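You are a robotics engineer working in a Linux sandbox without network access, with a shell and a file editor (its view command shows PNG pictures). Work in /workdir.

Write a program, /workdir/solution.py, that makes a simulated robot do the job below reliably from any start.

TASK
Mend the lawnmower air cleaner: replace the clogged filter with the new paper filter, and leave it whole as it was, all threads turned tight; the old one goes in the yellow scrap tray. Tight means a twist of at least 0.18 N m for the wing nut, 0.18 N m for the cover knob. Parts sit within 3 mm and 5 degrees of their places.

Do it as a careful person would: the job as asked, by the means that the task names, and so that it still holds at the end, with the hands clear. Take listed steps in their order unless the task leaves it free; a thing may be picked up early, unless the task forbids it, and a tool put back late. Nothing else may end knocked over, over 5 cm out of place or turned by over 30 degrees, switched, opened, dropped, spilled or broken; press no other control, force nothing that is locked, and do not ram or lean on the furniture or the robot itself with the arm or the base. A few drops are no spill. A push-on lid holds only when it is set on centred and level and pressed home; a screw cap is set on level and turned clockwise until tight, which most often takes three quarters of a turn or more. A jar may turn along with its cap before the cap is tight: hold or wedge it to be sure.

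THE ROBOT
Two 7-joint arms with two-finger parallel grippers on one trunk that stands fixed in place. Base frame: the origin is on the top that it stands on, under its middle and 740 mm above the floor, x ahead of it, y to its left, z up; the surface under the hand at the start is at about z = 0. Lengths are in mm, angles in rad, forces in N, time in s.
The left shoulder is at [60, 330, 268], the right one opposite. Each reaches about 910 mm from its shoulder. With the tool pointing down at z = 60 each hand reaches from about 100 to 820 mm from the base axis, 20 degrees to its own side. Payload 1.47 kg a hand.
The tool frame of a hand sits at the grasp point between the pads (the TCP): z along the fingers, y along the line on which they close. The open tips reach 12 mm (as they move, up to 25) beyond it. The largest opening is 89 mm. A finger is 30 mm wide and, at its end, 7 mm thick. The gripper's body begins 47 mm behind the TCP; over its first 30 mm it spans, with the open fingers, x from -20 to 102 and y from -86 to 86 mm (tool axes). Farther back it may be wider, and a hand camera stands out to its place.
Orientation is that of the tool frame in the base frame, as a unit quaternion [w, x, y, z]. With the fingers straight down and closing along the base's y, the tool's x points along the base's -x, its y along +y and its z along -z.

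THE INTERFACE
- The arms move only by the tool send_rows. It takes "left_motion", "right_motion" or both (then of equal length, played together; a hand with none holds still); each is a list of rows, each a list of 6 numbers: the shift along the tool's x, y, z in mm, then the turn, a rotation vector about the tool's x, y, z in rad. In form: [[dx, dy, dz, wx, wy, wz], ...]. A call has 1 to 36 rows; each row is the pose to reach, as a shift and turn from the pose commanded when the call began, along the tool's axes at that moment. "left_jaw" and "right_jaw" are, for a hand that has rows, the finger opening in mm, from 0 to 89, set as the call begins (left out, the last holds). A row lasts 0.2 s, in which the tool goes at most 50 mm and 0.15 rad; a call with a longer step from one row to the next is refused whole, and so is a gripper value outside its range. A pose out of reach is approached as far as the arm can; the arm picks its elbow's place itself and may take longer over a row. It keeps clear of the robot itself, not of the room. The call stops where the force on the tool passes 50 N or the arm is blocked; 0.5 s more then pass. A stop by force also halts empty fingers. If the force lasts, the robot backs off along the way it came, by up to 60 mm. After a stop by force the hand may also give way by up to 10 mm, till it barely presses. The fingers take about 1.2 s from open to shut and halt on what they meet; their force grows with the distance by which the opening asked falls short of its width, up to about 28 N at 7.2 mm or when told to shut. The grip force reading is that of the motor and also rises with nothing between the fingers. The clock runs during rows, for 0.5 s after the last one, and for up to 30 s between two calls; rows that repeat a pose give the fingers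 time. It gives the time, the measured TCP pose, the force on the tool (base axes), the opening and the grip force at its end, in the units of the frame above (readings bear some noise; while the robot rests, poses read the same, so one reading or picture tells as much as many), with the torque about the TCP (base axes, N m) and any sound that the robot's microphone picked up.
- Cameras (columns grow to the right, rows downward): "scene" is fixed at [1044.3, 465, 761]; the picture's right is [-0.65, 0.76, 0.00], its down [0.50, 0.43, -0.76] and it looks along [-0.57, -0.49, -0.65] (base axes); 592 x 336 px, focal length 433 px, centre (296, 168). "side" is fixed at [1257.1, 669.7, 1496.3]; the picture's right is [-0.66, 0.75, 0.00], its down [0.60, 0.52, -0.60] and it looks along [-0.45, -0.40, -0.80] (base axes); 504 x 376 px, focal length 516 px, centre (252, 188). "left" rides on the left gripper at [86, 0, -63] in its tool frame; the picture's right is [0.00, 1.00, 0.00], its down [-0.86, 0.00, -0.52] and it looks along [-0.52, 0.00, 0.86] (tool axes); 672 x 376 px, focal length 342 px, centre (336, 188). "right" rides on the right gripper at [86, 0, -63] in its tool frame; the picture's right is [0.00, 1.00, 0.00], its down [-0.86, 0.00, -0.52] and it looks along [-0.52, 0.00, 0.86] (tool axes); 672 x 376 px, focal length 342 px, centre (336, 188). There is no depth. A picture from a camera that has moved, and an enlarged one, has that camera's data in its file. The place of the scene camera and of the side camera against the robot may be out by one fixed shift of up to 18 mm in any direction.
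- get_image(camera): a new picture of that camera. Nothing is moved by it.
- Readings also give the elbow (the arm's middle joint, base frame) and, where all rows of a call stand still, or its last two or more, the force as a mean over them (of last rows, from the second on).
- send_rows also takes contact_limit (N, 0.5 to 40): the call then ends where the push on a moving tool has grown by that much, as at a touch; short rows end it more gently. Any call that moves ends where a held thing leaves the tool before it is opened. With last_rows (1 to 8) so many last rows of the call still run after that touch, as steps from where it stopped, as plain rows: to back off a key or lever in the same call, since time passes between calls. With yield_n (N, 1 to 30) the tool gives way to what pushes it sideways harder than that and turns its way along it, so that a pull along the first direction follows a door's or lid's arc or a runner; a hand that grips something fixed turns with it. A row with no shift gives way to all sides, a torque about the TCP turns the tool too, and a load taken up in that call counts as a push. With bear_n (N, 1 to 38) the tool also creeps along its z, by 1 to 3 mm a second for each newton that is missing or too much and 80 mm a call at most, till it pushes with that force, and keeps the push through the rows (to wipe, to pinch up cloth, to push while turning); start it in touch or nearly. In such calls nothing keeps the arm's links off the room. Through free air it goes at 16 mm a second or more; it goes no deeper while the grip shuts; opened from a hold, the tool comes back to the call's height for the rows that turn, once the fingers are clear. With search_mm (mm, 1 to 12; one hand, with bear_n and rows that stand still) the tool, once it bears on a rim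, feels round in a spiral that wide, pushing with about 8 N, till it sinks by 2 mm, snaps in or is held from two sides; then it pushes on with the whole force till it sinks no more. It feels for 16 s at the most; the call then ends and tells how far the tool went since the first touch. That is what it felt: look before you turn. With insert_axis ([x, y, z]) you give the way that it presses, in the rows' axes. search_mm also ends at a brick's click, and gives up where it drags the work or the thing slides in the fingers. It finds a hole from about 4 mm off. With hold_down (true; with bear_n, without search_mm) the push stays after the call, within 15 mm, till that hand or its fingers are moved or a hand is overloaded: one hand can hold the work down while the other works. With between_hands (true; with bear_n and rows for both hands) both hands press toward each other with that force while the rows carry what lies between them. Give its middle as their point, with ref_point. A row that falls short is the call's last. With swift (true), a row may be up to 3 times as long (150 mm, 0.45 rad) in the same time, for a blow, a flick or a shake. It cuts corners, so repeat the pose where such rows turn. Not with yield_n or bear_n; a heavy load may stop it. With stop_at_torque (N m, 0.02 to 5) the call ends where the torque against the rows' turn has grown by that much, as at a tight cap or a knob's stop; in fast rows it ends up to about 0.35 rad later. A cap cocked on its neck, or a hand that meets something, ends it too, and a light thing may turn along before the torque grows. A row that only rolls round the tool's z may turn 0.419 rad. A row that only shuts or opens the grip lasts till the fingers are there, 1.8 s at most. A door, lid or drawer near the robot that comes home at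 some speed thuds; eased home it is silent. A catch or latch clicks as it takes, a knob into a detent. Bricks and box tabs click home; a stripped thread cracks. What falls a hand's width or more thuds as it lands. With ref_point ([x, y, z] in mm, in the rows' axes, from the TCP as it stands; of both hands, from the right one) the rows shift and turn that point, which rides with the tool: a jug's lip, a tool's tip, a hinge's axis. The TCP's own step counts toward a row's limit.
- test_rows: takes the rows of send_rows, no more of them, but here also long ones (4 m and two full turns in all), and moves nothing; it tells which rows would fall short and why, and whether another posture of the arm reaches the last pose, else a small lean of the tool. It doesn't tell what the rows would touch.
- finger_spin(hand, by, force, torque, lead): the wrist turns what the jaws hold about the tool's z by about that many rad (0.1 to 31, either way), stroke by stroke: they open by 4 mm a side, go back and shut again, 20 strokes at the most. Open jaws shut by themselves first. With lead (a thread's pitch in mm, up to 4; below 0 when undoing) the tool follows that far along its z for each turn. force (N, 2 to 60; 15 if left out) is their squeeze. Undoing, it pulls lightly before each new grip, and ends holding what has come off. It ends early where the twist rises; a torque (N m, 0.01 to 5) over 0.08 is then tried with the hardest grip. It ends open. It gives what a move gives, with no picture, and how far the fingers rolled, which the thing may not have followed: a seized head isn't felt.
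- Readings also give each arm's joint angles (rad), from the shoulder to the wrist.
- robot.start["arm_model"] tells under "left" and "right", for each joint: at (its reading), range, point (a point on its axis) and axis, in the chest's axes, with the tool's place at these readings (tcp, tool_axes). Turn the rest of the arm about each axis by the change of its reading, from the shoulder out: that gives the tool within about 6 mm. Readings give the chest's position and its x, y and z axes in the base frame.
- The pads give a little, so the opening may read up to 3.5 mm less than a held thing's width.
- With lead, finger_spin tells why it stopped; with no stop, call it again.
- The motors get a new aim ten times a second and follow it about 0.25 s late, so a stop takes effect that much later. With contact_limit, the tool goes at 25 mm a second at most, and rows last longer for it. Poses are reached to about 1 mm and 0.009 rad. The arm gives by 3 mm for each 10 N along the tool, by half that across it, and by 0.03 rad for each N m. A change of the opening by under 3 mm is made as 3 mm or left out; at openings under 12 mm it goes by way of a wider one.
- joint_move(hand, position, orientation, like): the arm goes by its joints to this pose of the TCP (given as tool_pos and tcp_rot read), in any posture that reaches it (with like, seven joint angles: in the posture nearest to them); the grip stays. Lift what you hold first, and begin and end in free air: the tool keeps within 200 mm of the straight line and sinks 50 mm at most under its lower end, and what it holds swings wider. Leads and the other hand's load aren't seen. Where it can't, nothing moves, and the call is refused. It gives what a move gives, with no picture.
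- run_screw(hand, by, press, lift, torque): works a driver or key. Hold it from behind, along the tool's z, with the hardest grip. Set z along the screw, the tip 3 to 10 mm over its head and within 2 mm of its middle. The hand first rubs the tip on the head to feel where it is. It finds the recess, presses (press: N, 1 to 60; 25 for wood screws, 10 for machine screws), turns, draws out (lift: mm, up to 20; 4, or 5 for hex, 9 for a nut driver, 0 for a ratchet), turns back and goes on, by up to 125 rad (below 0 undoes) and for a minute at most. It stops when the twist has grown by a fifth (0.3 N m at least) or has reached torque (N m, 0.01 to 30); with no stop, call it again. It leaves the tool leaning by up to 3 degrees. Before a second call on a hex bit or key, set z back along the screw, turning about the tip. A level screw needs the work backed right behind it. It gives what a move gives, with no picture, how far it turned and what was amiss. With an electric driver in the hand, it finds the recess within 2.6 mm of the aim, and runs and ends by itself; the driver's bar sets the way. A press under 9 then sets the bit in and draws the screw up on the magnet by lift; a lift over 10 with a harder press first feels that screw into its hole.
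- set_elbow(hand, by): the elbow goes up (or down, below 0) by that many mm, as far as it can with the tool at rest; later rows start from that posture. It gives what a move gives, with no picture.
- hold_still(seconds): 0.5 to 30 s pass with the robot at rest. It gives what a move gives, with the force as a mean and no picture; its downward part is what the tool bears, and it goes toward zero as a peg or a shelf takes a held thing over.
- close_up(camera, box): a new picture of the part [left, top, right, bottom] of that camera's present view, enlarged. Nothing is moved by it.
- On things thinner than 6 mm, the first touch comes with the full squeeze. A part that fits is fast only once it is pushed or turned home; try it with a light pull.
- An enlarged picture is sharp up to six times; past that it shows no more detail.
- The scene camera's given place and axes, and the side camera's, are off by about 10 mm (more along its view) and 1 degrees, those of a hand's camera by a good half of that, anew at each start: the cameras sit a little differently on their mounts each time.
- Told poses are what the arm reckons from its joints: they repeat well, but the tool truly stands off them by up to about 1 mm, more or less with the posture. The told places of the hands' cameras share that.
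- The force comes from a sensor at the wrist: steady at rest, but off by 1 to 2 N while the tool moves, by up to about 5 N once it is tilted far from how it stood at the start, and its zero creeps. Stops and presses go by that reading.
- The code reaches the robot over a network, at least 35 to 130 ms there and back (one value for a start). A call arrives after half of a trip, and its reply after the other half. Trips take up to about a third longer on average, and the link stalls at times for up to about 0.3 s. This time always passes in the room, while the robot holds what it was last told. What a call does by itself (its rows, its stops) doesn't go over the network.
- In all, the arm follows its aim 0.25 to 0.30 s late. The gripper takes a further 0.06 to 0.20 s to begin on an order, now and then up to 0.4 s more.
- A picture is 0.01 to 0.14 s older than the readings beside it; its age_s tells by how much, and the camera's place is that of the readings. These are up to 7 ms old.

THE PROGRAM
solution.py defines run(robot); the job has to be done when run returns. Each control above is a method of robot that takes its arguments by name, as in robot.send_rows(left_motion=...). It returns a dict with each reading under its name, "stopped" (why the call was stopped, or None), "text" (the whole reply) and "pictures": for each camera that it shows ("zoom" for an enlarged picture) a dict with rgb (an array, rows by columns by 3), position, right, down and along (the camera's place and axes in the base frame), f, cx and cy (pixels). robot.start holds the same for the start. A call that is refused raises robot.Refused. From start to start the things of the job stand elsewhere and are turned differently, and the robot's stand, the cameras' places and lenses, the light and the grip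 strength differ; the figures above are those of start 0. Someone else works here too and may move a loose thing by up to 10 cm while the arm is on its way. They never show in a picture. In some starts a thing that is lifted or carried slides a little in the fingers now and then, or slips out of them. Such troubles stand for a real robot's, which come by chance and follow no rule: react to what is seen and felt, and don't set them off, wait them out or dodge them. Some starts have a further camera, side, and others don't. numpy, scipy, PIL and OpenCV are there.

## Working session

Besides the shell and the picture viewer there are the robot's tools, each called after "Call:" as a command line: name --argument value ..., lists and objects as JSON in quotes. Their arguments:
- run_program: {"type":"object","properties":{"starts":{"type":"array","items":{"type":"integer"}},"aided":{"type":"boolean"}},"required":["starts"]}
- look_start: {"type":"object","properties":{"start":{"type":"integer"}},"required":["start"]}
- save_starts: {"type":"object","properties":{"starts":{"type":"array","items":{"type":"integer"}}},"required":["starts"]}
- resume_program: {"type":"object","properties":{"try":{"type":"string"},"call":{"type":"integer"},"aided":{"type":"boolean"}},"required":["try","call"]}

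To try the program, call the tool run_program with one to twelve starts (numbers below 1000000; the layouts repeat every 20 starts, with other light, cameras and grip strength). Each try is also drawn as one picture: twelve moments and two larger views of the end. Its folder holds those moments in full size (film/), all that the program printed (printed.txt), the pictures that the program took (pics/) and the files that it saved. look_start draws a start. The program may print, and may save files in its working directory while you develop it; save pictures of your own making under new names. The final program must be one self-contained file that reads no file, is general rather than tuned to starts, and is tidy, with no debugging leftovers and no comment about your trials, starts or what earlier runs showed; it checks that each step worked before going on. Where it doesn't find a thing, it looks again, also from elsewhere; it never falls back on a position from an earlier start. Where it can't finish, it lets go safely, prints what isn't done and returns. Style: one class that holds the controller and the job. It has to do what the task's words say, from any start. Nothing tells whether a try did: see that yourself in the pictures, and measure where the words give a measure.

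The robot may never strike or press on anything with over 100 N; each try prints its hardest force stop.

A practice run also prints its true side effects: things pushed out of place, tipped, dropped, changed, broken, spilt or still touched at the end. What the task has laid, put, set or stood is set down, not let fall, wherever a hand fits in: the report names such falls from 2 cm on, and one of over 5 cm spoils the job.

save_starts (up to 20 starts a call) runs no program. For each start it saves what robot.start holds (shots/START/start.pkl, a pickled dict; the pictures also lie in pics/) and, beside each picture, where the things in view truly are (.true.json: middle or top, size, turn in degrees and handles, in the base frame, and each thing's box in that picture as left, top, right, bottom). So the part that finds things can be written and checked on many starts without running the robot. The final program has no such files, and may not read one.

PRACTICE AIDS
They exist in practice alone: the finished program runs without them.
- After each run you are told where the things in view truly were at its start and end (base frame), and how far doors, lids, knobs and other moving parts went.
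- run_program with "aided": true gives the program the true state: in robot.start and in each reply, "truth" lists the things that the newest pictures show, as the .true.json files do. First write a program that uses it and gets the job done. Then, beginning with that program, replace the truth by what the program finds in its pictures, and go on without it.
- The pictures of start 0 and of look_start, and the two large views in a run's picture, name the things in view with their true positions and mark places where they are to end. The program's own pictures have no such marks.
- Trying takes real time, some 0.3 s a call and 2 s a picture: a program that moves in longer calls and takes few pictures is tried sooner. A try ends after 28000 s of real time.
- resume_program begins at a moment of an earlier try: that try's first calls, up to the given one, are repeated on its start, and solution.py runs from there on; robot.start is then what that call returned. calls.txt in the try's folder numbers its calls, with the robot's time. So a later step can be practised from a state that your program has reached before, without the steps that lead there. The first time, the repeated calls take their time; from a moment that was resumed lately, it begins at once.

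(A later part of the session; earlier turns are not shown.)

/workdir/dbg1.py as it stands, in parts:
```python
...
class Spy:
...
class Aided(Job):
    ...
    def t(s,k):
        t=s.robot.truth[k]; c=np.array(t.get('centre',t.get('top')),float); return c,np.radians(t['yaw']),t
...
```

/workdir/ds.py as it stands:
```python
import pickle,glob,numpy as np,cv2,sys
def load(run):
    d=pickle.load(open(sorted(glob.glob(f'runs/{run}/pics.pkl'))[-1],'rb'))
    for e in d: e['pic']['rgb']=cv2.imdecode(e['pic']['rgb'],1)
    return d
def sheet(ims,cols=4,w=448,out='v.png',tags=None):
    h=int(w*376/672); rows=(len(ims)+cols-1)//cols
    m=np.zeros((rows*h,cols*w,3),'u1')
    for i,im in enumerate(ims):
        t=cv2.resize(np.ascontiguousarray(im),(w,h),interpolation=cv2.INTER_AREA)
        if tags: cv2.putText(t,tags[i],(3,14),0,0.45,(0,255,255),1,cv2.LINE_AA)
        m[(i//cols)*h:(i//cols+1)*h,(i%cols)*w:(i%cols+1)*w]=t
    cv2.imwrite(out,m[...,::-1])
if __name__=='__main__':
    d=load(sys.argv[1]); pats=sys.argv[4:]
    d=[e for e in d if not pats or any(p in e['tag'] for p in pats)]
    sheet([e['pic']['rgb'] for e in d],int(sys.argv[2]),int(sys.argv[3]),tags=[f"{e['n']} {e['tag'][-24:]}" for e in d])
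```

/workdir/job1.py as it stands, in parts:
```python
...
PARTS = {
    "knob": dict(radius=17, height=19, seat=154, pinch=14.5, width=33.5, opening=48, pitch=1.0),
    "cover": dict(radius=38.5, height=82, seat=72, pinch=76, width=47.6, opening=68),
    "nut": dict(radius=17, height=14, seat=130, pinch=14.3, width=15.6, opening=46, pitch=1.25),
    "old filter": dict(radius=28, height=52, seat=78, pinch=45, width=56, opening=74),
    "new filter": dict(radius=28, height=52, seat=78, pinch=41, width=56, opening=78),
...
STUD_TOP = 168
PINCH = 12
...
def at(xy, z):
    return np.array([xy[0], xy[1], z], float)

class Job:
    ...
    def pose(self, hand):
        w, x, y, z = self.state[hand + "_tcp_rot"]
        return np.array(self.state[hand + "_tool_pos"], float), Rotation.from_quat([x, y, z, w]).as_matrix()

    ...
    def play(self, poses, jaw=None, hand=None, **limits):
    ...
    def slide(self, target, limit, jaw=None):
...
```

Call:
run_program --starts '[21,24,43,44,47,49,50,57,58,61,63,64]' --aided true

```text
start 21: the program ran to its end; ended at 112 s after 77 calls; force stops 0; side effects: none; picture: runs/019_start21/film.png
truly, at the start (base frame, mm): mower carburettor middle [357.0, 60.0, 84.0], turned -88.0 degrees; paper filter middle [386.0, -177.0, 26.0], turned -145.0 degrees; air filter cover middle [357.0, 60.0, 113.0], turned -88.0 degrees; cover knob middle [357.0, 60.0, 163.0], turned -88.0 degrees; yellow scrap tray top [458.0, 270.0, 4.0], turned -90.0 degrees; yellow scrap tray middle [458.0, 270.0, 18.0], turned -90.0 degrees
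truly, at the end (base frame, mm): mower carburettor middle [357.0, 60.0, 84.0], turned -88.0 degrees; paper filter middle [475.0, -163.0, 26.0], turned -131.0 degrees; air filter cover middle [357.0, 60.0, 113.0], turned -88.0 degrees; cover knob middle [357.0, 60.0, 163.0], turned -88.0 degrees; yellow scrap tray top [458.0, 270.0, 4.0], turned -90.0 degrees; leaflet middle [698.0, 137.0, 133.0], turned -87.0 degrees; yellow scrap tray middle [458.0, 270.0, 18.0], turned -90.0 degrees
light 55.4 15.3
picked 15.5
   SLID new filter [-0.  1. 27.  0.] [ 12. -79. 126.   0.] w 52.1 call 20 35.6 travel
the new filter slipped out after 20.1 671.0661550233829
   LANDED new filter [465.0, -172.0, 26.0] tilt 0 [0.0, 52.0] seen True hand [ 386. -177.  183.] stud [357.  60.]
light 54.5 15.5
picked 47.5
   SLID new filter [-1.  0. 26.  0.] [ -9. -12.  67.   0.] w 52.8 call 64 96.1 travel
the new filter slipped out after 48.599999999999994 1691.0530850955304
   LANDED new filter [475.0, -162.0, 26.0] tilt 0 [0.0, 52.0] seen True hand [ 465. -172.  183.] stud [357.  60.]
light 56.1 18.2
picked 106.6
DONE

start 24: the program ran to its end; ended at 112 s after 79 calls; force stops 0; side effects: none; picture: runs/019_start24/film.png
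truly, at the start (base frame, mm): mower carburettor middle [213.0, -43.0, 84.0], turned -92.0 degrees; paper filter middle [316.0, -229.0, 26.0], turned -40.0 degrees; air filter cover middle [213.0, -43.0, 113.0], turned -92.0 degrees; cover knob middle [213.0, -43.0, 163.0], turned -92.0 degrees; yellow scrap tray top [358.0, 170.0, 4.0], turned -90.0 degrees; leaflet middle [560.0, 113.0, 133.0], turned -93.0 degrees; yellow scrap tray middle [358.0, 170.0, 18.0], turned -90.0 degrees
truly, at the end (base frame, mm): mower carburettor middle [213.0, -43.0, 84.0], turned -92.0 degrees; paper filter middle [342.0, -280.0, 26.0], turned -37.0 degrees; air filter cover middle [213.0, -43.0, 113.0], turned -92.0 degrees; cover knob middle [213.0, -43.0, 163.0], turned -92.0 degrees; yellow scrap tray top [358.0, 170.0, 4.0], turned -90.0 degrees; leaflet middle [560.0, 113.0, 133.0], turned -93.0 degrees; yellow scrap tray middle [358.0, 170.0, 18.0], turned -90.0 degrees
light 54.7 15.7
picked 14.2
   SLID new filter [-0.  0. 27.  0.] [57.  4. 75.  0.] w 51.9 call 36 54.8 travel
the new filter slipped out after 40.599999999999994 1452.4421344134996
   LANDED new filter [342.0, -280.0, 26.0] tilt 0 [0.0, 52.0] seen True hand [ 316. -229.  183.] stud [213. -43.]
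light 56.0 16.1
picked 66.1
DONE

start 43: the program ran to its end; ended at 110 s after 74 calls; force stops 0; side effects: none; picture: runs/019_start43/film.png
truly, at the start (base frame, mm): mower carburettor middle [427.0, 38.0, 84.0], turned -110.0 degrees; paper filter middle [487.0, -270.0, 26.0], turned -158.0 degrees; air filter cover middle [427.0, 38.0, 113.0], turned -110.0 degrees; cover knob middle [427.0, 38.0, 163.0], turned -110.0 degrees; yellow scrap tray top [458.0, 270.0, 4.0], turned -90.0 degrees; yellow scrap tray middle [458.0, 270.0, 18.0], turned -90.0 degrees; pliers middle [148.0, 250.0, 8.0], turned -92.0 degrees; leaflet middle [686.0, 178.0, 133.0], turned -95.0 degrees
truly, at the end (base frame, mm): mower carburettor middle [427.0, 38.0, 84.0], turned -110.0 degrees; paper filter middle [487.0, -270.0, 26.0], turned -158.0 degrees; air filter cover middle [427.0, 38.0, 113.0], turned -110.0 degrees; cover knob middle [427.0, 38.0, 163.0], turned -110.0 degrees; yellow scrap tray top [458.0, 270.0, 4.0], turned -90.0 degrees; yellow scrap tray middle [458.0, 270.0, 18.0], turned -90.0 degrees; pliers middle [148.0, 250.0, 8.0], turned -92.0 degrees; leaflet middle [686.0, 178.0, 133.0], turned -95.0 degrees
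light 55.7 15.7
picked 10.0
DONE

start 44: the program ran to its end; ended at 117 s after 75 calls; force stops 0; side effects: none; picture: runs/019_start44/film.png
truly, at the start (base frame, mm): mower carburettor middle [213.0, -43.0, 84.0], turned -92.0 degrees; paper filter middle [316.0, -229.0, 26.0], turned -40.0 degrees; air filter cover middle [213.0, -43.0, 113.0], turned -92.0 degrees; cover knob middle [213.0, -43.0, 163.0], turned -92.0 degrees; yellow scrap tray top [358.0, 170.0, 4.0], turned -90.0 degrees; leaflet middle [560.0, 113.0, 133.0], turned -93.0 degrees; yellow scrap tray middle [358.0, 170.0, 18.0], turned -90.0 degrees
truly, at the end (base frame, mm): mower carburettor middle [213.0, -43.0, 84.0], turned -92.0 degrees; paper filter middle [315.0, -228.0, 26.0], turned -44.0 degrees; air filter cover middle [213.0, -43.0, 113.0], turned -92.0 degrees; cover knob middle [213.0, -43.0, 163.0], turned -92.0 degrees; yellow scrap tray top [358.0, 170.0, 4.0], turned -90.0 degrees; leaflet middle [560.0, 113.0, 133.0], turned -93.0 degrees; yellow scrap tray middle [358.0, 170.0, 18.0], turned -90.0 degrees
light 54.9 16.0
picked 15.6
DONE

start 47: the program ran to its end; ended at 111 s after 75 calls; force stops 0; side effects: none; picture: runs/019_start47/film.png
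truly, at the start (base frame, mm): mower carburettor middle [332.0, -43.0, 84.0], turned -97.0 degrees; paper filter middle [400.0, -203.0, 26.0], turned -2.0 degrees; air filter cover middle [332.0, -43.0, 113.0], turned -97.0 degrees; cover knob middle [332.0, -43.0, 163.0], turned -97.0 degrees; yellow scrap tray top [458.0, 270.0, 4.0], turned -90.0 degrees
truly, at the end (base frame, mm): mower carburettor middle [332.0, -43.0, 84.0], turned -97.0 degrees; paper filter middle [399.0, -203.0, 26.0], turned -1.0 degrees; air filter cover middle [332.0, -43.0, 113.0], turned -97.0 degrees; cover knob middle [332.0, -43.0, 163.0], turned -97.0 degrees; yellow scrap tray top [458.0, 270.0, 4.0], turned -90.0 degrees; leaflet middle [634.0, 69.0, 133.0], turned -91.0 degrees
light 55.2 18.2
picked 14.4
DONE

start 49: the program ran to its end; ended at 113 s after 75 calls; force stops 0; side effects: none; picture: runs/019_start49/film.png
truly, at the start (base frame, mm): mower carburettor middle [248.0, -37.0, 84.0], turned -100.0 degrees; paper filter middle [359.0, -242.0, 26.0], turned 120.0 degrees; air filter cover middle [248.0, -37.0, 113.0], turned -100.0 degrees; cover knob middle [248.0, -37.0, 163.0], turned -100.0 degrees; yellow scrap tray top [358.0, 170.0, 4.0], turned -90.0 degrees; leaflet middle [555.0, -86.0, 133.0], turned -92.0 degrees; yellow scrap tray middle [358.0, 170.0, 18.0], turned -90.0 degrees
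truly, at the end (base frame, mm): mower carburettor middle [248.0, -37.0, 84.0], turned -100.0 degrees; paper filter middle [358.0, -289.0, 26.0], turned 135.0 degrees; air filter cover middle [248.0, -37.0, 113.0], turned -100.0 degrees; cover knob middle [248.0, -37.0, 163.0], turned -100.0 degrees; yellow scrap tray top [358.0, 170.0, 4.0], turned -90.0 degrees; leaflet middle [555.0, -86.0, 133.0], turned -92.0 degrees; yellow scrap tray middle [358.0, 170.0, 18.0], turned -90.0 degrees
light 55.7 16.3
picked 15.1
   SLID new filter [-0.  0. 27.  0.] [ -9. -13. 126.   0.] w 52.8 call 7 16.7 travel
the new filter slipped out after 1.5999999999999996 69.99999999999999
   LANDED new filter [364.0, -227.0, 26.0] tilt 0 [0.0, 52.0] seen True hand [ 359. -242.  183.] stud [248. -37.]
light 55.7 16.2
picked 28.6
   SLID new filter [ 0. -0. 27.  0.] [ 43.  45. 127.   0.] w 52.8 call 17 30.3 travel
the new filter slipped out after 1.6999999999999993 70.0
   LANDED new filter [357.0, -289.0, 26.0] tilt 0 [0.0, 52.0] seen True hand [ 364. -227.  183.] stud [248. -37.]
light 54.3 15.9
picked 41.4
DONE

start 50: the program ran to its end; ended at 92 s after 63 calls; force stops 0; side effects: none; picture: runs/019_start50/film.png
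truly, at the start (base frame, mm): mower carburettor middle [182.0, -15.0, 84.0], turned -77.0 degrees; paper filter middle [349.0, -254.0, 26.0], turned -169.0 degrees; air filter cover middle [182.0, -15.0, 113.0], turned -77.0 degrees; cover knob middle [182.0, -15.0, 163.0], turned -77.0 degrees; yellow scrap tray top [358.0, 170.0, 4.0], turned -90.0 degrees; leaflet middle [563.0, 83.0, 133.0], turned -87.0 degrees; yellow scrap tray middle [358.0, 170.0, 18.0], turned -90.0 degrees
truly, at the end (base frame, mm): mower carburettor middle [182.0, -15.0, 84.0], turned -77.0 degrees; paper filter middle [304.0, -502.0, 28.0], turned 44.0 degrees; air filter cover middle [182.0, -15.0, 113.0], turned -77.0 degrees; cover knob middle [182.0, -15.0, 163.0], turned -77.0 degrees; yellow scrap tray top [358.0, 170.0, 4.0], turned -90.0 degrees; leaflet middle [563.0, 83.0, 133.0], turned -87.0 degrees; yellow scrap tray middle [358.0, 170.0, 18.0], turned -90.0 degrees
light 55.2 15.4
picked 9.2
   SLID new filter [ 0.  1. 27.  0.] [-40.  43. 128.   0.] w 53.6 call 11 18.1 travel
the new filter slipped out after 8.900000000000002 310.0926618279477
   LANDED new filter [407.0, -245.0, 26.0] tilt 0 [0.0, 52.0] seen True hand [ 349. -254.  183.] stud [182. -15.]
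light 56.0 16.6
picked 29.4
   SLID new filter [ 0.  0. 27.  0.] [-88. -68. 123.  85.] w 52.0 call 57 82.0 travel
the new filter slipped out after 52.6 1782.527283399065
   MOVED new filter [ 358. -451.   28.] -> [ 304. -502.   28.] 90 call 59 find
   LANDED new filter [304.0, -502.0, 28.0] tilt 90 [-10.0, 66.0] seen True hand [ 407. -245.  183.] stud [182. -15.]
FAIL 63 RuntimeError('tipped')

start 57: the program ran to its end; ended at 117 s after 83 calls; force stops 0; side effects: none; picture: runs/019_start57/film.png
truly, at the start (base frame, mm): mower carburettor middle [240.0, -51.0, 84.0], turned -101.0 degrees; paper filter middle [388.0, -162.0, 26.0], turned -119.0 degrees; air filter cover middle [240.0, -51.0, 113.0], turned -101.0 degrees; cover knob middle [240.0, -51.0, 163.0], turned -101.0 degrees; yellow scrap tray top [358.0, 170.0, 4.0], turned -90.0 degrees; yellow scrap tray middle [358.0, 170.0, 18.0], turned -90.0 degrees; leaflet middle [595.0, -64.0, 133.0], turned -93.0 degrees
truly, at the end (base frame, mm): mower carburettor middle [240.0, -51.0, 84.0], turned -101.0 degrees; paper filter middle [323.0, -155.0, 26.0], turned -122.0 degrees; air filter cover middle [240.0, -51.0, 113.0], turned -101.0 degrees; cover knob middle [240.0, -51.0, 163.0], turned -101.0 degrees; yellow scrap tray top [358.0, 170.0, 4.0], turned -90.0 degrees; leaflet middle [595.0, -64.0, 133.0], turned -93.0 degrees; yellow scrap tray middle [358.0, 170.0, 18.0], turned -90.0 degrees; pliers middle [48.0, 150.0, 8.0], turned -92.0 degrees
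light 56.1 18.4
picked 13.5
   SLID new filter [-0.  0. 26.  0.] [-21. -12.  67.   0.] w 52.4 call 56 83.9 travel
the new filter slipped out after 70.4 2413.732444988552
   LANDED new filter [375.0, -141.0, 26.0] tilt 0 [0.0, 52.0] seen True hand [ 388. -162.  183.] stud [240. -51.]
light 55.8 18.7
picked 94.2
   SLID new filter [ 1.  0. 27.  0.] [-33.  43.  67.   0.] w 52.0 call 70 101.1 travel
the new filter slipped out after 6.8999999999999915 250.5383363636374
   LANDED new filter [322.0, -155.0, 26.0] tilt 0 [0.0, 52.0] seen True hand [ 375. -141.  183.] stud [240. -51.]
light 54.1 3.1
picked 111.9
   SLID new filter [-0.  0. 27.  0.] [ 0.  0. 24.  0.] w 54.1 call 81 114.9 slide
   SLID new filter [ 0.  0. 24.  0.] [ 0.  0. 27.  0.] w 77.5 call 82 116.1 release/jaws
DONE

start 58: the program ran to its end; ended at 114 s after 75 calls; force stops 0; side effects: none; picture: runs/019_start58/film.png
truly, at the start (base frame, mm): mower carburettor middle [218.0, -23.0, 84.0], turned -90.0 degrees; paper filter middle [267.0, -190.0, 26.0], turned 154.0 degrees; air filter cover middle [218.0, -23.0, 113.0], turned -90.0 degrees; cover knob middle [218.0, -23.0, 163.0], turned -90.0 degrees; yellow scrap tray top [358.0, 170.0, 4.0], turned -90.0 degrees; leaflet middle [554.0, 15.0, 133.0], turned -83.0 degrees; yellow scrap tray middle [358.0, 170.0, 18.0], turned -90.0 degrees
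truly, at the end (base frame, mm): mower carburettor middle [218.0, -23.0, 84.0], turned -90.0 degrees; paper filter middle [267.0, -190.0, 26.0], turned 155.0 degrees; air filter cover middle [218.0, -23.0, 113.0], turned -90.0 degrees; cover knob middle [218.0, -23.0, 163.0], turned -90.0 degrees; yellow scrap tray top [358.0, 170.0, 4.0], turned -90.0 degrees; leaflet middle [554.0, 15.0, 133.0], turned -83.0 degrees; yellow scrap tray middle [358.0, 170.0, 18.0], turned -90.0 degrees; pliers middle [48.0, 150.0, 8.0], turned -92.0 degrees
light 54.5 16.1
picked 15.1
DONE

start 61: the program ran to its end; ended at 113 s after 70 calls; force stops 0; side effects: none; picture: runs/019_start61/film.png
truly, at the start (base frame, mm): mower carburettor middle [357.0, 60.0, 84.0], turned -88.0 degrees; paper filter middle [386.0, -177.0, 26.0], turned -145.0 degrees; air filter cover middle [357.0, 60.0, 113.0], turned -88.0 degrees; cover knob middle [357.0, 60.0, 163.0], turned -88.0 degrees; yellow scrap tray top [458.0, 270.0, 4.0], turned -90.0 degrees
truly, at the end (base frame, mm): mower carburettor middle [357.0, 60.0, 84.0], turned -88.0 degrees; paper filter middle [386.0, -176.0, 26.0], turned -149.0 degrees; air filter cover middle [357.0, 60.0, 113.0], turned -88.0 degrees; cover knob middle [357.0, 60.0, 163.0], turned -88.0 degrees; yellow scrap tray top [458.0, 270.0, 4.0], turned -90.0 degrees; leaflet middle [698.0, 137.0, 133.0], turned -87.0 degrees
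light 55.5 18.2
picked 15.7
DONE

start 63: the program ran to its end; ended at 110 s after 74 calls; force stops 0; side effects: none; picture: runs/019_start63/film.png
truly, at the start (base frame, mm): mower carburettor middle [427.0, 38.0, 84.0], turned -110.0 degrees; paper filter middle [487.0, -270.0, 26.0], turned -158.0 degrees; air filter cover middle [427.0, 38.0, 113.0], turned -110.0 degrees; cover knob middle [427.0, 38.0, 163.0], turned -110.0 degrees; yellow scrap tray top [458.0, 270.0, 4.0], turned -90.0 degrees
truly, at the end (base frame, mm): mower carburettor middle [427.0, 38.0, 84.0], turned -110.0 degrees; paper filter middle [487.0, -269.0, 26.0], turned -158.0 degrees; air filter cover middle [427.0, 38.0, 113.0], turned -110.0 degrees; cover knob middle [427.0, 38.0, 163.0], turned -110.0 degrees; yellow scrap tray top [458.0, 270.0, 4.0], turned -90.0 degrees
light 55.6 15.9
picked 9.4
DONE

start 64: the program ran to its end; ended at 113 s after 70 calls; force stops 0; side effects: none; picture: runs/019_start64/film.png
truly, at the start (base frame, mm): mower carburettor middle [213.0, -43.0, 84.0], turned -92.0 degrees; paper filter middle [316.0, -229.0, 26.0], turned -40.0 degrees; air filter cover middle [213.0, -43.0, 113.0], turned -92.0 degrees; cover knob middle [213.0, -43.0, 163.0], turned -92.0 degrees; yellow scrap tray top [358.0, 170.0, 4.0], turned -90.0 degrees; leaflet middle [560.0, 113.0, 133.0], turned -93.0 degrees; yellow scrap tray middle [358.0, 170.0, 18.0], turned -90.0 degrees
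truly, at the end (base frame, mm): mower carburettor middle [213.0, -43.0, 84.0], turned -92.0 degrees; paper filter middle [315.0, -229.0, 26.0], turned -43.0 degrees; air filter cover middle [213.0, -43.0, 113.0], turned -92.0 degrees; cover knob middle [213.0, -43.0, 163.0], turned -92.0 degrees; yellow scrap tray top [358.0, 170.0, 4.0], turned -90.0 degrees; leaflet middle [560.0, 113.0, 133.0], turned -93.0 degrees; yellow scrap tray middle [358.0, 170.0, 18.0], turned -90.0 degrees
light 54.7 14.8
picked 17.0
DONE
```

```bash
cd /workdir
python3 - <<'EOF'
import ds,numpy as np,pickle
from scipy.spatial.transform import Rotation as Ro
for run in ('017_start0','017_start9'):
    d=pickle.load(open(f'runs/{run}/pics.pkl','rb'))
    print(run)
    for e in d:
        h=e['hand']
        if not h or 'zoom' in e['tag']: continue
        s=e['state']; p=np.array(s[h+'_tool_pos']); w,x,y,z=s[h+'_tcp_rot']; R=Ro.from_quat([x,y,z,w]).as_matrix()
        sh=np.array([60,330 if h=='left' else -330,268]); az=np.arctan2(p[1]-sh[1],p[0]-sh[0]); roll=(az-np.arctan2(R[0,1],-R[1,1])+np.pi)%(2*np.pi)-np.pi
        el=np.array(s[h+'_elbow']); v=el-sh; c,sn=np.cos(az),np.sin(az)
        print(e['n'],h,e['tag'][-16:].ljust(16),'r',int(np.hypot(*(p-sh)[:2])),'z',int(p[2]),'roll %.2f'%roll,'elbow along/lat/up',int(v[0]*c+v[1]*sn),int(-v[0]*sn+v[1]*c),int(v[2]),el.round(),np.round(s[h+'_joint angles'],2))
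EOF
```

```text
017_start0
3 right picture          r 224 z 430 roll 1.90 elbow along/lat/up -19 237 177 [ -43. -115.  446.] [-1.02 -1.09  0.48  2.02  0.5   2.09  1.02]
4 right picture          r 224 z 430 roll 1.90 elbow along/lat/up -19 237 177 [ -43. -115.  446.] [-1.02 -1.09  0.48  2.02  0.5   2.09  1.02]
7 right stud calib       r 599 z 239 roll 1.81 elbow along/lat/up 208 149 150 [ 175. -100.  418.] [-1.83 -1.03  1.61  1.34  1.03  1.66  1.28]
9 right stud calib       r 566 z 234 roll 0.60 elbow along/lat/up 171 156 185 [ 151. -116.  454.] [-1.74 -0.87  1.68  1.55  0.86  1.5   0.08]
11 right stud calib       r 554 z 294 roll -0.60 elbow along/lat/up 147 118 229 [ 119. -150.  498.] [-1.61 -0.63  1.79  1.48  0.61  1.52 -0.99]
13 right stud calib       r 570 z 234 roll -1.80 elbow along/lat/up 157 102 230 [ 154. -167.  498.] [-1.84 -0.59  2.04  1.56  0.54  1.33 -2.14]
15 right stud knob        r 585 z 228 roll -0.00 elbow along/lat/up 184 142 184 [ 157. -118.  453.] [-1.78 -0.85  1.78  1.47  0.83  1.48 -0.48]
47 right over spot        r 414 z 51 roll -2.20 elbow along/lat/up 92 85 270 [  82. -206.  538.] [-1.37 -0.33  2.05  2.43  0.52  0.62 -2.57]
51 right locate knob      r 413 z 98 roll -2.20 elbow along/lat/up 58 45 287 [  79. -258.  556.] [-1.07 -0.16  1.72  2.42  0.24  0.71 -2.38]
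53 right stud cover       r 585 z 227 roll -0.00 elbow along/lat/up 181 135 193 [ 157. -126.  461.] [-1.79 -0.8   1.84  1.48  0.78  1.45 -0.45]
59 right over spot        r 386 z 113 roll -0.40 elbow along/lat/up 33 184 230 [ -68. -193.  499.] [-0.54 -0.69  1.42  2.45  0.84  1.   -1.03]
63 right locate cover     r 386 z 162 roll -0.40 elbow along/lat/up 15 185 232 [ -80. -207.  501.] [-0.45 -0.71  1.25  2.39  0.75  1.14 -0.99]
65 right stud nut         r 585 z 228 roll -0.00 elbow along/lat/up 181 130 196 [ 159. -130.  465.] [-1.8  -0.78  1.86  1.47  0.75  1.44 -0.44]
110 right over spot        r 419 z 50 roll -1.00 elbow along/lat/up 96 136 246 [  89. -165.  514.] [-1.44 -0.52  1.91  2.38  0.76  0.74 -1.55]
114 right locate nut       r 420 z 94 roll -1.00 elbow along/lat/up 68 125 261 [  69. -187.  529.] [-1.26 -0.45  1.69  2.37  0.63  0.82 -1.47]
117 right stud old filter  r 585 z 227 roll 0.00 elbow along/lat/up 180 130 196 [ 159. -130.  465.] [-1.8  -0.78  1.86  1.48  0.75  1.44 -0.44]
123 right tray             r 786 z 143 roll -0.00 elbow along/lat/up 271 88 85 [ 296. -169.  353.] [-2.38 -1.19  2.09  0.98  1.14  0.98 -0.42]
125 right over spot        r 786 z 83 roll -0.00 elbow along/lat/up 276 93 60 [ 299. -163.  328.] [-2.38 -1.27  2.13  1.01  1.2   0.88 -0.46]
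129 right ocate old filter r 785 z 136 roll -0.00 elbow along/lat/up 270 91 82 [ 294. -166.  350.] [-2.37 -1.2   2.08  1.    1.16  0.97 -0.43]
131 right ocate new filter r 519 z 93 roll 0.40 elbow along/lat/up 152 180 180 [ 17. -97. 448.] [-1.17 -0.86  1.85  1.95  0.95  1.12 -0.22]
136 right d for new filter r 587 z 246 roll 0.00 elbow along/lat/up 180 126 200 [ 139. -124.  468.] [-1.7  -0.77  1.85  1.43  0.74  1.47 -0.43]
138 right it/mount/picture r 600 z 229 roll 0.00 elbow along/lat/up 192 127 187 [ 171. -127.  455.] [-1.86 -0.83  1.88  1.4   0.78  1.47 -0.43]
143 right locate nut       r 419 z 55 roll -1.00 elbow along/lat/up 93 118 255 [  94. -183.  524.] [-1.47 -0.45  1.93  2.39  0.68  0.71 -1.49]
146 right locate nut       r 420 z 55 roll -0.68 elbow along/lat/up 93 129 250 [  90. -173.  519.] [-1.45 -0.48  1.91  2.38  0.72  0.73 -1.2 ]
152 right stud for nut     r 568 z 219 roll -2.20 elbow along/lat/up 152 86 240 [ 166. -190.  508.] [-1.97 -0.52  2.18  1.61  0.44  1.25 -2.48]
154 right it/mount/picture r 600 z 202 roll -2.20 elbow along/lat/up 184 88 216 [ 182. -166.  484.] [-2.01 -0.64  2.24  1.47  0.51  1.28 -2.5 ]
199 right locate cover     r 385 z 122 roll 1.60 elbow along/lat/up 46 251 154 [-114. -143.  422.] [-0.62 -1.05  1.38  2.4   1.08  1.32  0.8 ]
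204 right stud for cover   r 588 z 280 roll -0.00 elbow along/lat/up 176 100 217 [ 147. -146.  485.] [-1.78 -0.66  1.99  1.34  0.6   1.51 -0.34]
206 right it/mount/picture r 600 z 264 roll 0.00 elbow along/lat/up 187 106 206 [ 176. -149.  474.] [-1.92 -0.72  1.98  1.32  0.65  1.49 -0.36]
213 right fail right       r 425 z 239 roll -2.06 elbow along/lat/up 15 -80 286 [ 120. -385.  554.] [-1.34  0.32  2.09  2.16 -0.32  1.18 -1.8 ]
214 right fail scene       r 425 z 239 roll -2.06 elbow along/lat/up 15 -80 286 [ 120. -385.  554.] [-1.34  0.32  2.09  2.16 -0.32  1.18 -1.8 ]
215 right fail side        r 425 z 239 roll -2.06 elbow along/lat/up 15 -80 286 [ 120. -385.  554.] [-1.34  0.32  2.09  2.16 -0.32  1.18 -1.8 ]
017_start9
3 right picture          r 224 z 429 roll 1.90 elbow along/lat/up -134 127 232 [-111. -259.  501.] [-0.31 -0.84  0.31  2.07  0.24  1.88  1.51]
4 right picture          r 224 z 429 roll 1.90 elbow along/lat/up -134 127 232 [-111. -259.  501.] [-0.31 -0.84  0.31  2.07  0.24  1.88  1.51]
8 left stud calib       r 412 z 239 roll 1.80 elbow along/lat/up -5 -16 297 [ 43. 328. 565.] [ 0.82 -0.21  0.26  2.22  0.06  1.12 -1.85]
10 left stud calib       r 380 z 234 roll 0.60 elbow along/lat/up -35 -41 293 [  8. 347. 561.] [ 0.72 -0.33  0.42  2.33  0.15  1.12 -0.72]
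12 left stud calib       r 368 z 294 roll -0.60 elbow along/lat/up -54 -60 286 [-21. 339. 554.] [ 0.4  -0.43  0.46  2.22  0.19  1.32  0.42]
14 left stud calib       r 383 z 235 roll -1.80 elbow along/lat/up -27 -89 282 [-33. 315. 550.] [ 0.24 -0.42  0.78  2.31  0.32  1.17  1.52]
16 left stud knob        r 397 z 228 roll 0.00 elbow along/lat/up -16 -42 294 [ 14. 325. 562.] [ 0.52 -0.28  0.54  2.29  0.16  1.1  -0.13]
48 left over spot        r 597 z 50 roll -2.00 elbow along/lat/up 216 77 189 [199. 147. 457.] [ 0.8   0.73  0.57  1.66 -0.48  0.9   2.3 ]
52 left locate knob      r 598 z 98 roll -2.00 elbow along/lat/up 203 75 205 [193. 159. 473.] [ 0.77  0.66  0.62  1.62 -0.44  1.    2.26]
54 left stud cover       r 397 z 228 roll -0.00 elbow along/lat/up -14 -62 290 [ -2. 315. 559.] [ 0.33 -0.32  0.7   2.29  0.23  1.11 -0.19]
60 left over spot        r 470 z 114 roll -0.40 elbow along/lat/up 99 70 272 [137. 235. 540.] [ 0.51  0.3   1.03  2.19 -0.36  0.83  0.66]
64 left locate cover     r 470 z 162 roll -0.40 elbow along/lat/up 75 42 284 [107. 257. 553.] [ 0.42  0.17  1.12  2.15 -0.2   0.93  0.55]
66 left stud nut         r 397 z 228 roll 0.01 elbow along/lat/up -14 -66 289 [ -6. 313. 558.] [ 0.29 -0.33  0.74  2.28  0.24  1.12 -0.21]
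111 left over spot        r 584 z 49 roll 0.20 elbow along/lat/up 208 98 188 [257. 209. 456.] [ 0.4   0.75  0.71  1.71 -0.6   0.91  0.18]
115 left locate nut       r 584 z 93 roll 0.20 elbow along/lat/up 194 96 204 [247. 220. 472.] [ 0.36  0.68  0.77  1.7  -0.55  1.    0.15]
118 left stud old filter  r 398 z 230 roll 0.00 elbow along/lat/up -10 -91 283 [-26. 298. 551.] [ 0.1  -0.39  0.9   2.27  0.34  1.14 -0.28]
124 left tray             r 337 z 147 roll 0.20 elbow along/lat/up -45 -63 287 [-10. 295. 555.] [-0.09 -0.4   0.58  2.62  0.27  0.88 -0.42]
126 left over spot        r 337 z 86 roll 0.20 elbow along/lat/up 0 -37 295 [ 42. 297. 563.] [-0.12 -0.22  0.63  2.69  0.22  0.64 -0.37]
130 left ocate old filter r 337 z 136 roll 0.20 elbow along/lat/up -38 -58 290 [ -1. 297. 558.] [-0.07 -0.36  0.57  2.64  0.26  0.84 -0.41]
132 left ocate new filter r 645 z 92 roll 1.80 elbow along/lat/up 239 83 156 [245. 157. 425.] [ 0.61  0.88  0.72  1.34 -0.59  1.15 -1.49]
137 left d for new filter r 402 z 245 roll 0.00 elbow along/lat/up -15 -59 291 [  3. 307. 559.] [ 0.18 -0.31  0.69  2.24  0.22  1.16 -0.19]
139 left it/mount/picture r 411 z 227 roll -0.00 elbow along/lat/up -2 -57 292 [  8. 306. 560.] [ 0.26 -0.28  0.78  2.24  0.22  1.1  -0.18]
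144 left locate nut       r 584 z 55 roll 2.20 elbow along/lat/up 207 97 190 [255. 209. 458.] [ 0.41  0.74  0.71  1.7  -0.58  0.93 -1.84]
147 left locate nut       r 583 z 55 roll 0.53 elbow along/lat/up 206 54 208 [218. 187. 476.] [ 0.63  0.64  0.42  1.74 -0.33  0.84 -0.31]
153 left stud for nut     r 381 z 219 roll -2.20 elbow along/lat/up -29 -48 292 [  4. 340. 560.] [ 0.65 -0.32  0.52  2.35  0.18  1.08  2.05]
155 left it/mount/picture r 412 z 201 roll -2.20 elbow along/lat/up 5 -26 296 [ 39. 313. 564.] [ 0.57 -0.18  0.51  2.3   0.1   1.01  2.12]
212 left locate cover     r 470 z 123 roll -0.41 elbow along/lat/up 93 36 279 [103. 239. 548.] [ 0.76  0.2   0.76  2.19 -0.18  0.82  0.54]
217 left stud for cover   r 404 z 280 roll -0.00 elbow along/lat/up -18 -31 295 [ 24. 326. 564.] [ 0.48 -0.26  0.39  2.14  0.1   1.25 -0.09]
219 left it/mount/picture r 411 z 263 roll -0.00 elbow along/lat/up -9 -34 296 [ 25. 323. 564.] [ 0.57 -0.24  0.48  2.16  0.12  1.2  -0.1 ]
224 left locate knob      r 597 z 60 roll 0.60 elbow along/lat/up 213 68 194 [190. 147. 463.] [ 0.84  0.7   0.52  1.65 -0.42  0.91 -0.34]
229 left stud for knob    r 381 z 218 roll -2.19 elbow along/lat/up -31 -46 293 [  6. 343. 561.] [ 0.69 -0.32  0.48  2.36  0.17  1.08  2.05]
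231 left it/mount/picture r 412 z 202 roll -2.20 elbow along/lat/up 4 -24 296 [ 40. 315. 565.] [ 0.61 -0.18  0.47  2.3   0.1   1.01  2.12]
236 left over spot        r 598 z 50 roll 0.60 elbow along/lat/up 217 79 188 [201. 147. 456.] [ 0.79  0.74  0.58  1.65 -0.49  0.91 -0.3 ]
240 left locate knob      r 597 z 99 roll 0.60 elbow along/lat/up 201 74 204 [192. 160. 473.] [ 0.77  0.66  0.62  1.63 -0.44  1.   -0.33]
242 left locate knob      r 597 z 60 roll 0.60 elbow along/lat/up 214 77 192 [199. 149. 460.] [ 0.79  0.72  0.59  1.65 -0.47  0.93 -0.31]
247 left stud for knob    r 381 z 218 roll -2.20 elbow along/lat/up -29 -52 292 [  0. 339. 560.] [ 0.62 -0.34  0.55  2.36  0.19  1.08  2.05]
249 left it/mount/picture r 413 z 201 roll -2.20 elbow along/lat/up 4 -28 296 [ 37. 313. 564.] [ 0.54 -0.19  0.53  2.3   0.12  1.    2.1 ]
287 left stud done        r 396 z 228 roll -0.00 elbow along/lat/up -16 -39 295 [ 17. 327. 563.] [ 0.56 -0.27  0.5   2.29  0.14  1.1  -0.12]
```

```bash
cd /workdir && cat > x3.py <<'EOF'
class X(Aided):
    def run(s):
        s.hand=s.main='left'; s.stud=s.t('carb')[0][:2]+(-.3,-.3)
        w=s.state['left_gripper_width']; name=s.held={33:'knob',56:'new filter',55:'new filter',48:'cover',47:'cover',15:'nut',16:'nut'}[round(w)]; s.stack=[name]
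        p0,R=s.pose('left'); part=PARTS[name]; hang=part['pinch']+PINCH
        p0=at(s.stud,STUD_TOP+8+hang)
        for d in ((2.2,0),(0,-2.2),(-3,1.5),(0,0),(1,1),(-1,3.5),(-1.5,-1.5)):
            s.play([(p0+at(d,0),R)]); t0=s.state['time']
            for k in range(4):
                goal=at(s.aim['left'][0],part['seat']+hang-4)
                hit=s.slide(goal,4); high=s.pose('left')[0][2]-hang-part['seat']
                print(d,'slide high %.1f'%high,s.pose('left')[0][:2]-s.stud,s.state['left_wrist_force'],'t %.1f'%(s.state['time']-t0))
                if high<(7 if name=='knob' else 2): break
                s.play([s.aim['left']]*2,bear_n=6,search_mm=5); s.aim['left']=s.pose('left')[0],R
                high=s.pose('left')[0][2]-hang-part['seat']
                print('   search high %.1f'%high,s.pose('left')[0][:2]-s.stud,s.state['left_wrist_force'],'t %.1f'%(s.state['time']-t0),[l for l in s.state['text'].split('\n') if not l.startswith(('time','left_','right_','chest','left j','right j'))],s.t('carb')[0],s.t(name)[2]['tilt'])
                if high<(7 if name=='knob' else 2): break
            print('   lift',s.slide(at(s.aim['left'][0],p0[2]),8))
def run(robot):
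    spy=Spy(robot); job=X(spy); spy.job=job
    try: job.run(); print('DONE')
    except Exception as e: print('FAIL',spy.n,repr(e)[:200]); traceback.print_exc()
EOF
cat job1.py dbg1.py x3.py > solution.py; grep -nE "^ ?(13[6-9]|140)\b" runs/017_start11/calls.txt; grep -nE "^ ?(229|23[0-2])\b" runs/017_start9/calls.txt
```

```text
136:136 341.4 s send_rows
137:137 341.6 s get_image
138:138 343.5 s send_rows
139:139 343.6 s get_image
140:140 348.0 s send_rows
229:229 523.8 s get_image
230:230 525.5 s send_rows
231:231 525.5 s get_image
232:232 526.9 s send_rows
```

Call:
resume_program --try "runs/017_start11" --call 139 --aided true

```text
start 11: the program ran to its end; ended at 445 s after 27 calls; force stops 0; side effects: ac filter is still touched; picture: runs/020_start11/film.png
truly, at the start (base frame, mm): mower carburettor middle [153.0, -97.0, 84.0], turned -105.0 degrees; paper filter middle [283.0, -300.0, 26.0], turned 61.0 degrees; air filter cover middle [153.0, -97.0, 113.0], turned -105.0 degrees; cover knob middle [153.0, -97.0, 163.0], turned -105.0 degrees; yellow scrap tray top [258.0, 220.0, 4.0], turned -90.0 degrees; leaflet middle [485.0, 45.0, 133.0], turned -97.0 degrees
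truly, at the end (base frame, mm): mower carburettor middle [153.0, -97.0, 84.0], turned -105.0 degrees; paper filter middle [153.0, -98.0, 203.0], turned 95.0 degrees; air filter cover middle [210.0, 78.0, 41.0], turned 40.0 degrees; cover knob middle [291.0, 48.0, 10.0], turned -40.0 degrees; clogged filter middle [258.0, 221.0, 30.0], turned -67.0 degrees; yellow scrap tray top [258.0, 220.0, 4.0], turned -90.0 degrees; leaflet middle [485.0, 45.0, 133.0], turned -97.0 degrees; yellow scrap tray middle [258.0, 220.0, 18.0], turned -90.0 degrees; pliers middle [-52.0, 200.0, 8.0], turned -92.0 degrees
(2.2, 0) slide high 42.3 [ 2.  -0.3] [0.0, -1.0, -0.3] t 3.4
   search high -1.3 [-0.1  1.7] [-0.3, -0.9, 0.4] t 9.3 ['the left tool went since the first touch: [-1.5, 1.9, -41.7]', 'stopped in row 2 (left hand): it sank and bears again, or is held from two sides; the commanded pose is now the measured one'] [153. -97.  84.] 0
   lift False
(0, -2.2) slide high 43.2 [-0.1 -2.6] [0.0, -0.4, -0.1] t 3.2
   search high -0.8 [-0.9  0.8] [-0.4, -0.5, 0.2] t 9.4 ['the left tool went since the first touch: [-0.6, 3.0, -43.2]', 'stopped in row 2 (left hand): it sank and bears again, or is held from two sides; the commanded pose is now the measured one'] [153. -97.  84.] 0
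   lift False
(-3, 1.5) slide high 12.8 [-2.5  1. ] [0.3, -0.7, -0.2] t 4.6
   search high -1.3 [-0.1  1.5] [-0.1, -0.4, 0.4] t 12.7 ['the left tool went since the first touch: [1.2, 0.1, -0.1]', 'stopped in row 2 (left hand): it sank and bears again, or is held from two sides; the commanded pose is now the measured one'] [153. -97.  84.] 0
   lift False
(0, 0) slide high 11.7 [-0.2  0.6] [-1.0, 1.1, 0.1] t 4.6
   search high -1.2 [-0.3  1.5] [-0.6, -0.5, 0.7] t 8.0 ['the left tool went since the first touch: [-0.2, 1.3, -12.8]', 'stopped in row 2 (left hand): it sank and bears again, or is held from two sides; the commanded pose is now the measured one'] [153. -97.  84.] 0
   lift False
(1, 1) slide high 11.6 [0.2 0.6] [-1.7, -0.1, 0.2] t 4.6
   search high -1.3 [-0.3  2. ] [-0.1, -0.9, 0.5] t 7.9 ['the left tool went since the first touch: [-0.5, 1.3, -12.9]', 'stopped in row 2 (left hand): it sank and bears again, or is held from two sides; the commanded pose is now the measured one'] [153. -97.  84.] 0
   lift False
(-1, 3.5) slide high -1.3 [-0.5  2. ] [0.2, -1.1, 0.7] t 5.2
   lift False
(-1.5, -1.5) slide high 42.3 [-1.4 -2.2] [0.0, 0.3, 0.2] t 3.3
   search high -1.3 [-1.   0.9] [0.0, -0.8, 0.5] t 9.4 ['the left tool went since the first touch: [0.1, 2.6, -42.5]', 'stopped in row 2 (left hand): it sank and bears again, or is held from two sides; the commanded pose is now the measured one'] [153. -97.  84.] 0
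   lift False
DONE
```

Call:
resume_program --try "runs/017_start9" --call 231 --aided true

```text
start 9: the program ran to its end; ended at 645 s after 32 calls; force stops 0; side effects: ac knob is still touched; picture: runs/021_start9/film.png
truly, at the start (base frame, mm): mower carburettor middle [248.0, -37.0, 84.0], turned -100.0 degrees; paper filter middle [359.0, -242.0, 26.0], turned 120.0 degrees; air filter cover middle [248.0, -37.0, 113.0], turned -100.0 degrees; cover knob middle [248.0, -37.0, 163.0], turned -100.0 degrees; yellow scrap tray top [358.0, 170.0, 4.0], turned -90.0 degrees; leaflet middle [555.0, -86.0, 133.0], turned -92.0 degrees; yellow scrap tray middle [358.0, 170.0, 18.0], turned -90.0 degrees
truly, at the end (base frame, mm): mower carburettor middle [244.0, -31.0, 84.0], turned -99.0 degrees; paper filter middle [244.0, -31.0, 104.0], turned -137.0 degrees; air filter cover middle [244.0, -30.0, 113.0], turned -98.0 degrees; cover knob middle [244.0, -31.0, 168.0], turned -101.0 degrees; clogged filter middle [358.0, 170.0, 30.0], turned -77.0 degrees; yellow scrap tray top [358.0, 170.0, 4.0], turned -90.0 degrees; yellow scrap tray middle [358.0, 170.0, 18.0], turned -90.0 degrees; leaflet middle [555.0, -86.0, 133.0], turned -92.0 degrees; pliers middle [48.0, 150.0, 8.0], turned -92.0 degrees
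 ['the left tool went since the first touch: [1.4, 4.2, -9.2]', 'stopped in row 2 (left hand): it sank and bears again, or is held from two sides; the commanded pose is now the measured one'] [248. -37.  84.] 0
   lift True
(-3, 1.5) slide high 13.9 [-3.1  1.2] [-0.4, -0.2, 0.6] t 1.4
   search high 4.7 [1.5 1.8] [0.7, -0.3, 0.7] t 7.2 ['the left tool went since the first touch: [4.2, 0.9, -9.2]', 'stopped in row 2 (left hand): it sank and bears again, or is held from two sides; the commanded pose is now the measured one'] [248. -37.  84.] 0
   lift True
(0, 0) slide high 14.1 [0. 0.] [-0.1, -0.7, 0.6] t 1.4
   search high 4.6 [1.6 2. ] [0.3, -0.5, 0.9] t 7.0 ['the left tool went since the first touch: [1.2, 2.3, -9.3]', 'stopped in row 2 (left hand): it sank and bears again, or is held from two sides; the commanded pose is now the measured one'] [248. -37.  84.] 0
   lift True
   MOVED carb [248. -37.  84.] -> [244. -31.  84.] 0 call 17 
   MOVED new filter [248. -37. 104.] -> [244. -32. 104.] 0 call 17 
   MOVED cover [247. -37. 113.] -> [245. -30. 113.] 0 call 17 
(1, 1) slide high 14.1 [0.3 1.6] [-0.5, 0.3, 0.7] t 1.3
   search high 14.0 [3.6 5.9] [-2.5, 1.4, 6.9] t 18.5 ['the left tool went since the first touch: [3.3, 4.7, 0.0]'] [244. -31.  84.] 0
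(1, 1) slide high 14.1 [3.8 5.9] [-0.3, -0.2, 0.9] t 19.5
   search high 4.8 [-2.2  7.4] [0.0, -1.0, 1.1] t 36.7 ['the left tool went since the first touch: [-6.3, 1.7, -9.3]', 'stopped in row 2 (left hand): it sank and bears again, or is held from two sides; the commanded pose is now the measured one'] [244. -31.  84.] 0
   lift True
(-1, 3.5) slide high 13.6 [-0.9  3. ] [0.1, -0.6, 0.6] t 1.4
   search high 4.6 [-2.2  7.6] [0.1, -1.1, 0.2] t 9.6 ['the left tool went since the first touch: [-1.4, 4.6, -9.2]', 'stopped in row 2 (left hand): it sank and bears again, or is held from two sides; the commanded pose is now the measured one'] [244. -31.  84.] 0
   lift True
(-1.5, -1.5) slide high 13.6 [-0.9 -1.2] [-0.5, -0.4, 0.5] t 1.3
   search high 13.7 [1.9 3.6] [-3.5, 1.3, 8.4] t 18.6 ['the left tool went since the first touch: [2.6, 5.0, 0.0]'] [244. -31.  84.] 0
(-1.5, -1.5) slide high 13.7 [2.1 4.2] [-0.7, -0.7, 0.6] t 19.6
   search high 4.6 [-2.3  7.9] [-0.4, -1.0, 0.3] t 31.7 ['the left tool went since the first touch: [-4.8, 3.8, -9.2]', 'stopped in row 2 (left hand): it sank and bears again, or is held from two sides; the commanded pose is now the measured one'] [244. -31.  84.] 0
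   lift True
DONE
```

```bash
cd /workdir
cat runs/021_start9/printed.txt | cut -c1-200 | head -8; sed -n 1,22p runs/021_start9/trace.txt | cut -c1-175
```

```text
(2.2, 0) slide high 14.0 [ 2.3 -0.2] [0.0, -0.3, 0.5] t 1.4
   search high 4.8 [1.6 1.7] [0.2, -1.0, 0.7] t 6.8 ['the left tool went since the first touch: [-1.0, 2.1, -9.2]', 'stopped in row 2 (left hand): it sank and bears again, or is held from two sides; t
   lift True
(0, -2.2) slide high 14.1 [-0.3 -2.1] [-0.4, -0.2, 0.5] t 1.4
   search high 4.6 [1.5 1.6] [-0.5, -0.5, 0.6] t 7.3 ['the left tool went since the first touch: [1.4, 4.2, -9.2]', 'stopped in row 2 (left hand): it sank and bears again, or is held from two sides; t
   lift True
(-3, 1.5) slide high 13.9 [-3.1  1.2] [-0.4, -0.2, 0.6] t 1.4
   search high 4.7 [1.5 1.8] [0.7, -0.3, 0.7] t 7.2 ['the left tool went since the first touch: [4.2, 0.9, -9.2]', 'stopped in row 2 (left hand): it sank and bears again, or is held from two sides; th
1 526.3 send_rows  [249.8 -36.8 202.4] q7 2.115 F [-0.1, -0.2, -0.1] Tz 0.02 w 32.8 g 27.6 knob  in-hand [-1. -0. 17.] tilt 0 yaw -101.0  
2 527.7 send_rows slide [250.  -37.5 194.5] q7 2.121 F [0.0, -0.3, 0.5] Tz 0.02 w 32.8 g 27.8 knob  in-hand [-1. -1. 17.] tilt 0 yaw -101.0 stopped in row 4 (left hand): the f
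3 533.1 send_rows  [249.3 -35.6 185.3] q7 2.11 F [0.2, -1.0, 0.7] Tz 0.03 w 32.8 g 28.0 knob  in-hand [-2. -0. 17.] tilt 0 yaw -101.0 stopped in row 2 (left hand): it sank and
4 534.1 send_rows slide [249.3 -35.4 185.4] q7 2.11 F [0.0, -0.3, 0.1] Tz 0.02 w 32.8 g 28.2 knob  in-hand [-2. -0. 17.] tilt 0 yaw -101.0 stopped in row 2 (left hand): the fo
5 534.9 send_rows  [246.9 -39.  202.3] q7 2.114 F [-0.2, -0.3, -0.3] Tz 0.02 w 32.8 g 28.0 knob  in-hand [-1. -0. 16.] tilt 0 yaw -101.0  
6 536.3 send_rows slide [247.4 -39.4 194.6] q7 2.117 F [-0.4, -0.2, 0.5] Tz 0.03 w 32.8 g 27.9 knob  in-hand [-1.  0. 17.] tilt 0 yaw -101.0 stopped in row 4 (left hand): the 
7 542.2 send_rows  [249.2 -35.7 185.1] q7 2.112 F [-0.5, -0.5, 0.6] Tz 0.03 w 32.8 g 28.0 knob  in-hand [-2. -0. 17.] tilt 0 yaw -101.0 stopped in row 2 (left hand): it sank a
8 543.3 send_rows slide [249.2 -35.6 185.2] q7 2.11 F [-0.1, 0.2, 0.8] Tz 0.03 w 32.8 g 28.0 knob  in-hand [-2. -0. 17.] tilt 0 yaw -101.0 stopped in row 3 (left hand): the fo
9 544.1 send_rows  [244.4 -35.9 202.8] q7 2.11 F [-0.2, -0.2, -0.4] Tz 0.03 w 32.8 g 27.5 knob  in-hand [-1. -1. 17.] tilt 0 yaw -101.0  
10 545.5 send_rows slide [244.6 -36.1 194.4] q7 2.114 F [-0.4, -0.2, 0.6] Tz 0.02 w 32.8 g 27.6 knob  in-hand [-1.  0. 16.] tilt 0 yaw -101.0 stopped in row 4 (left hand): the
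11 551.3 send_rows  [249.2 -35.5 185.2] q7 2.112 F [0.7, -0.3, 0.7] Tz 0.03 w 32.8 g 27.5 knob  in-hand [-2. -0. 17.] tilt 0 yaw -101.0 stopped in row 2 (left hand): it sank a
12 552.4 send_rows slide [249.  -35.4 185.2] q7 2.11 F [-0.4, -0.2, 0.5] Tz 0.02 w 32.8 g 27.4 knob  in-hand [-2. -0. 17.] tilt 0 yaw -101.0 stopped in row 3 (left hand): the 
13 553.2 send_rows  [247.7 -36.8 202. ] q7 2.108 F [-0.2, -0.1, -0.1] Tz 0.03 w 32.8 g 28.1 knob  in-hand [-1.  0. 17.] tilt 0 yaw -101.0  
14 554.6 send_rows slide [247.7 -37.3 194.6] q7 2.112 F [-0.1, -0.7, 0.6] Tz 0.03 w 32.8 g 27.9 knob  in-hand [-2.  0. 17.] tilt 0 yaw -101.0 stopped in row 4 (left hand): the
15 560.2 send_rows  [249.3 -35.3 185.1] q7 2.107 F [0.3, -0.5, 0.9] Tz 0.04 w 32.8 g 28.3 knob  in-hand [-2. -0. 17.] tilt 0 yaw -101.0 stopped in row 2 (left hand): it sank a
16 561.3 send_rows slide [249.3 -35.2 185.1] q7 2.107 F [0.0, -0.3, -0.1] Tz 0.04 w 32.8 g 27.3 knob  in-hand [-2. -0. 17.] tilt 0 yaw -101.0 stopped in row 3 (left hand): the
17 562.3 send_rows  [248.6 -36.2 202.4] q7 2.1 F [-0.1, -0.8, -0.1] Tz 0.03 w 32.8 g 28.1 knob  in-hand [-1. -0. 16.] tilt 0 yaw -101.0  
   MOVED carb [248. -37.  84.] [244. -31.  84.]
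   MOVED new filter [248. -37. 104.] [244. -32. 104.]
   MOVED cover [247. -37. 113.] [245. -30. 113.]
18 563.6 send_rows slide [248.  -35.7 194.6] q7 2.105 F [-0.5, 0.3, 0.7] Tz 0.03 w 32.8 g 27.7 knob  in-hand [-1. -0. 17.] tilt 0 yaw -101.0 stopped in row 4 (left hand): the 
19 580.8 send_rows  [251.3 -31.4 194.5] q7 2.086 F [-2.5, 1.4, 6.9] Tz 0.02 w 32.8 g 28.0 knob  in-hand [-1.  1. 17.] tilt 0 yaw -101.0  ['the left tool went since the first t
```

```bash
cd /workdir
python3 - <<'EOF'
import ds
ims=[];tags=[]
for s in (0,4,6,8,9,11,14,17):
    d=ds.load(f'017_start{s}')
    for pat in ('stud knob','locate knob','locate cover','locate nut','locate new filter'):
        e=[e for e in d if e['tag']==pat]
        e=e[-1] if e else d[-3]
        ims.append(e['pic']['rgb']); tags.append(f"{s} {e['tag']}")
ds.sheet(ims,5,380,tags=tags)
EOF
```

```text
(no output)
```

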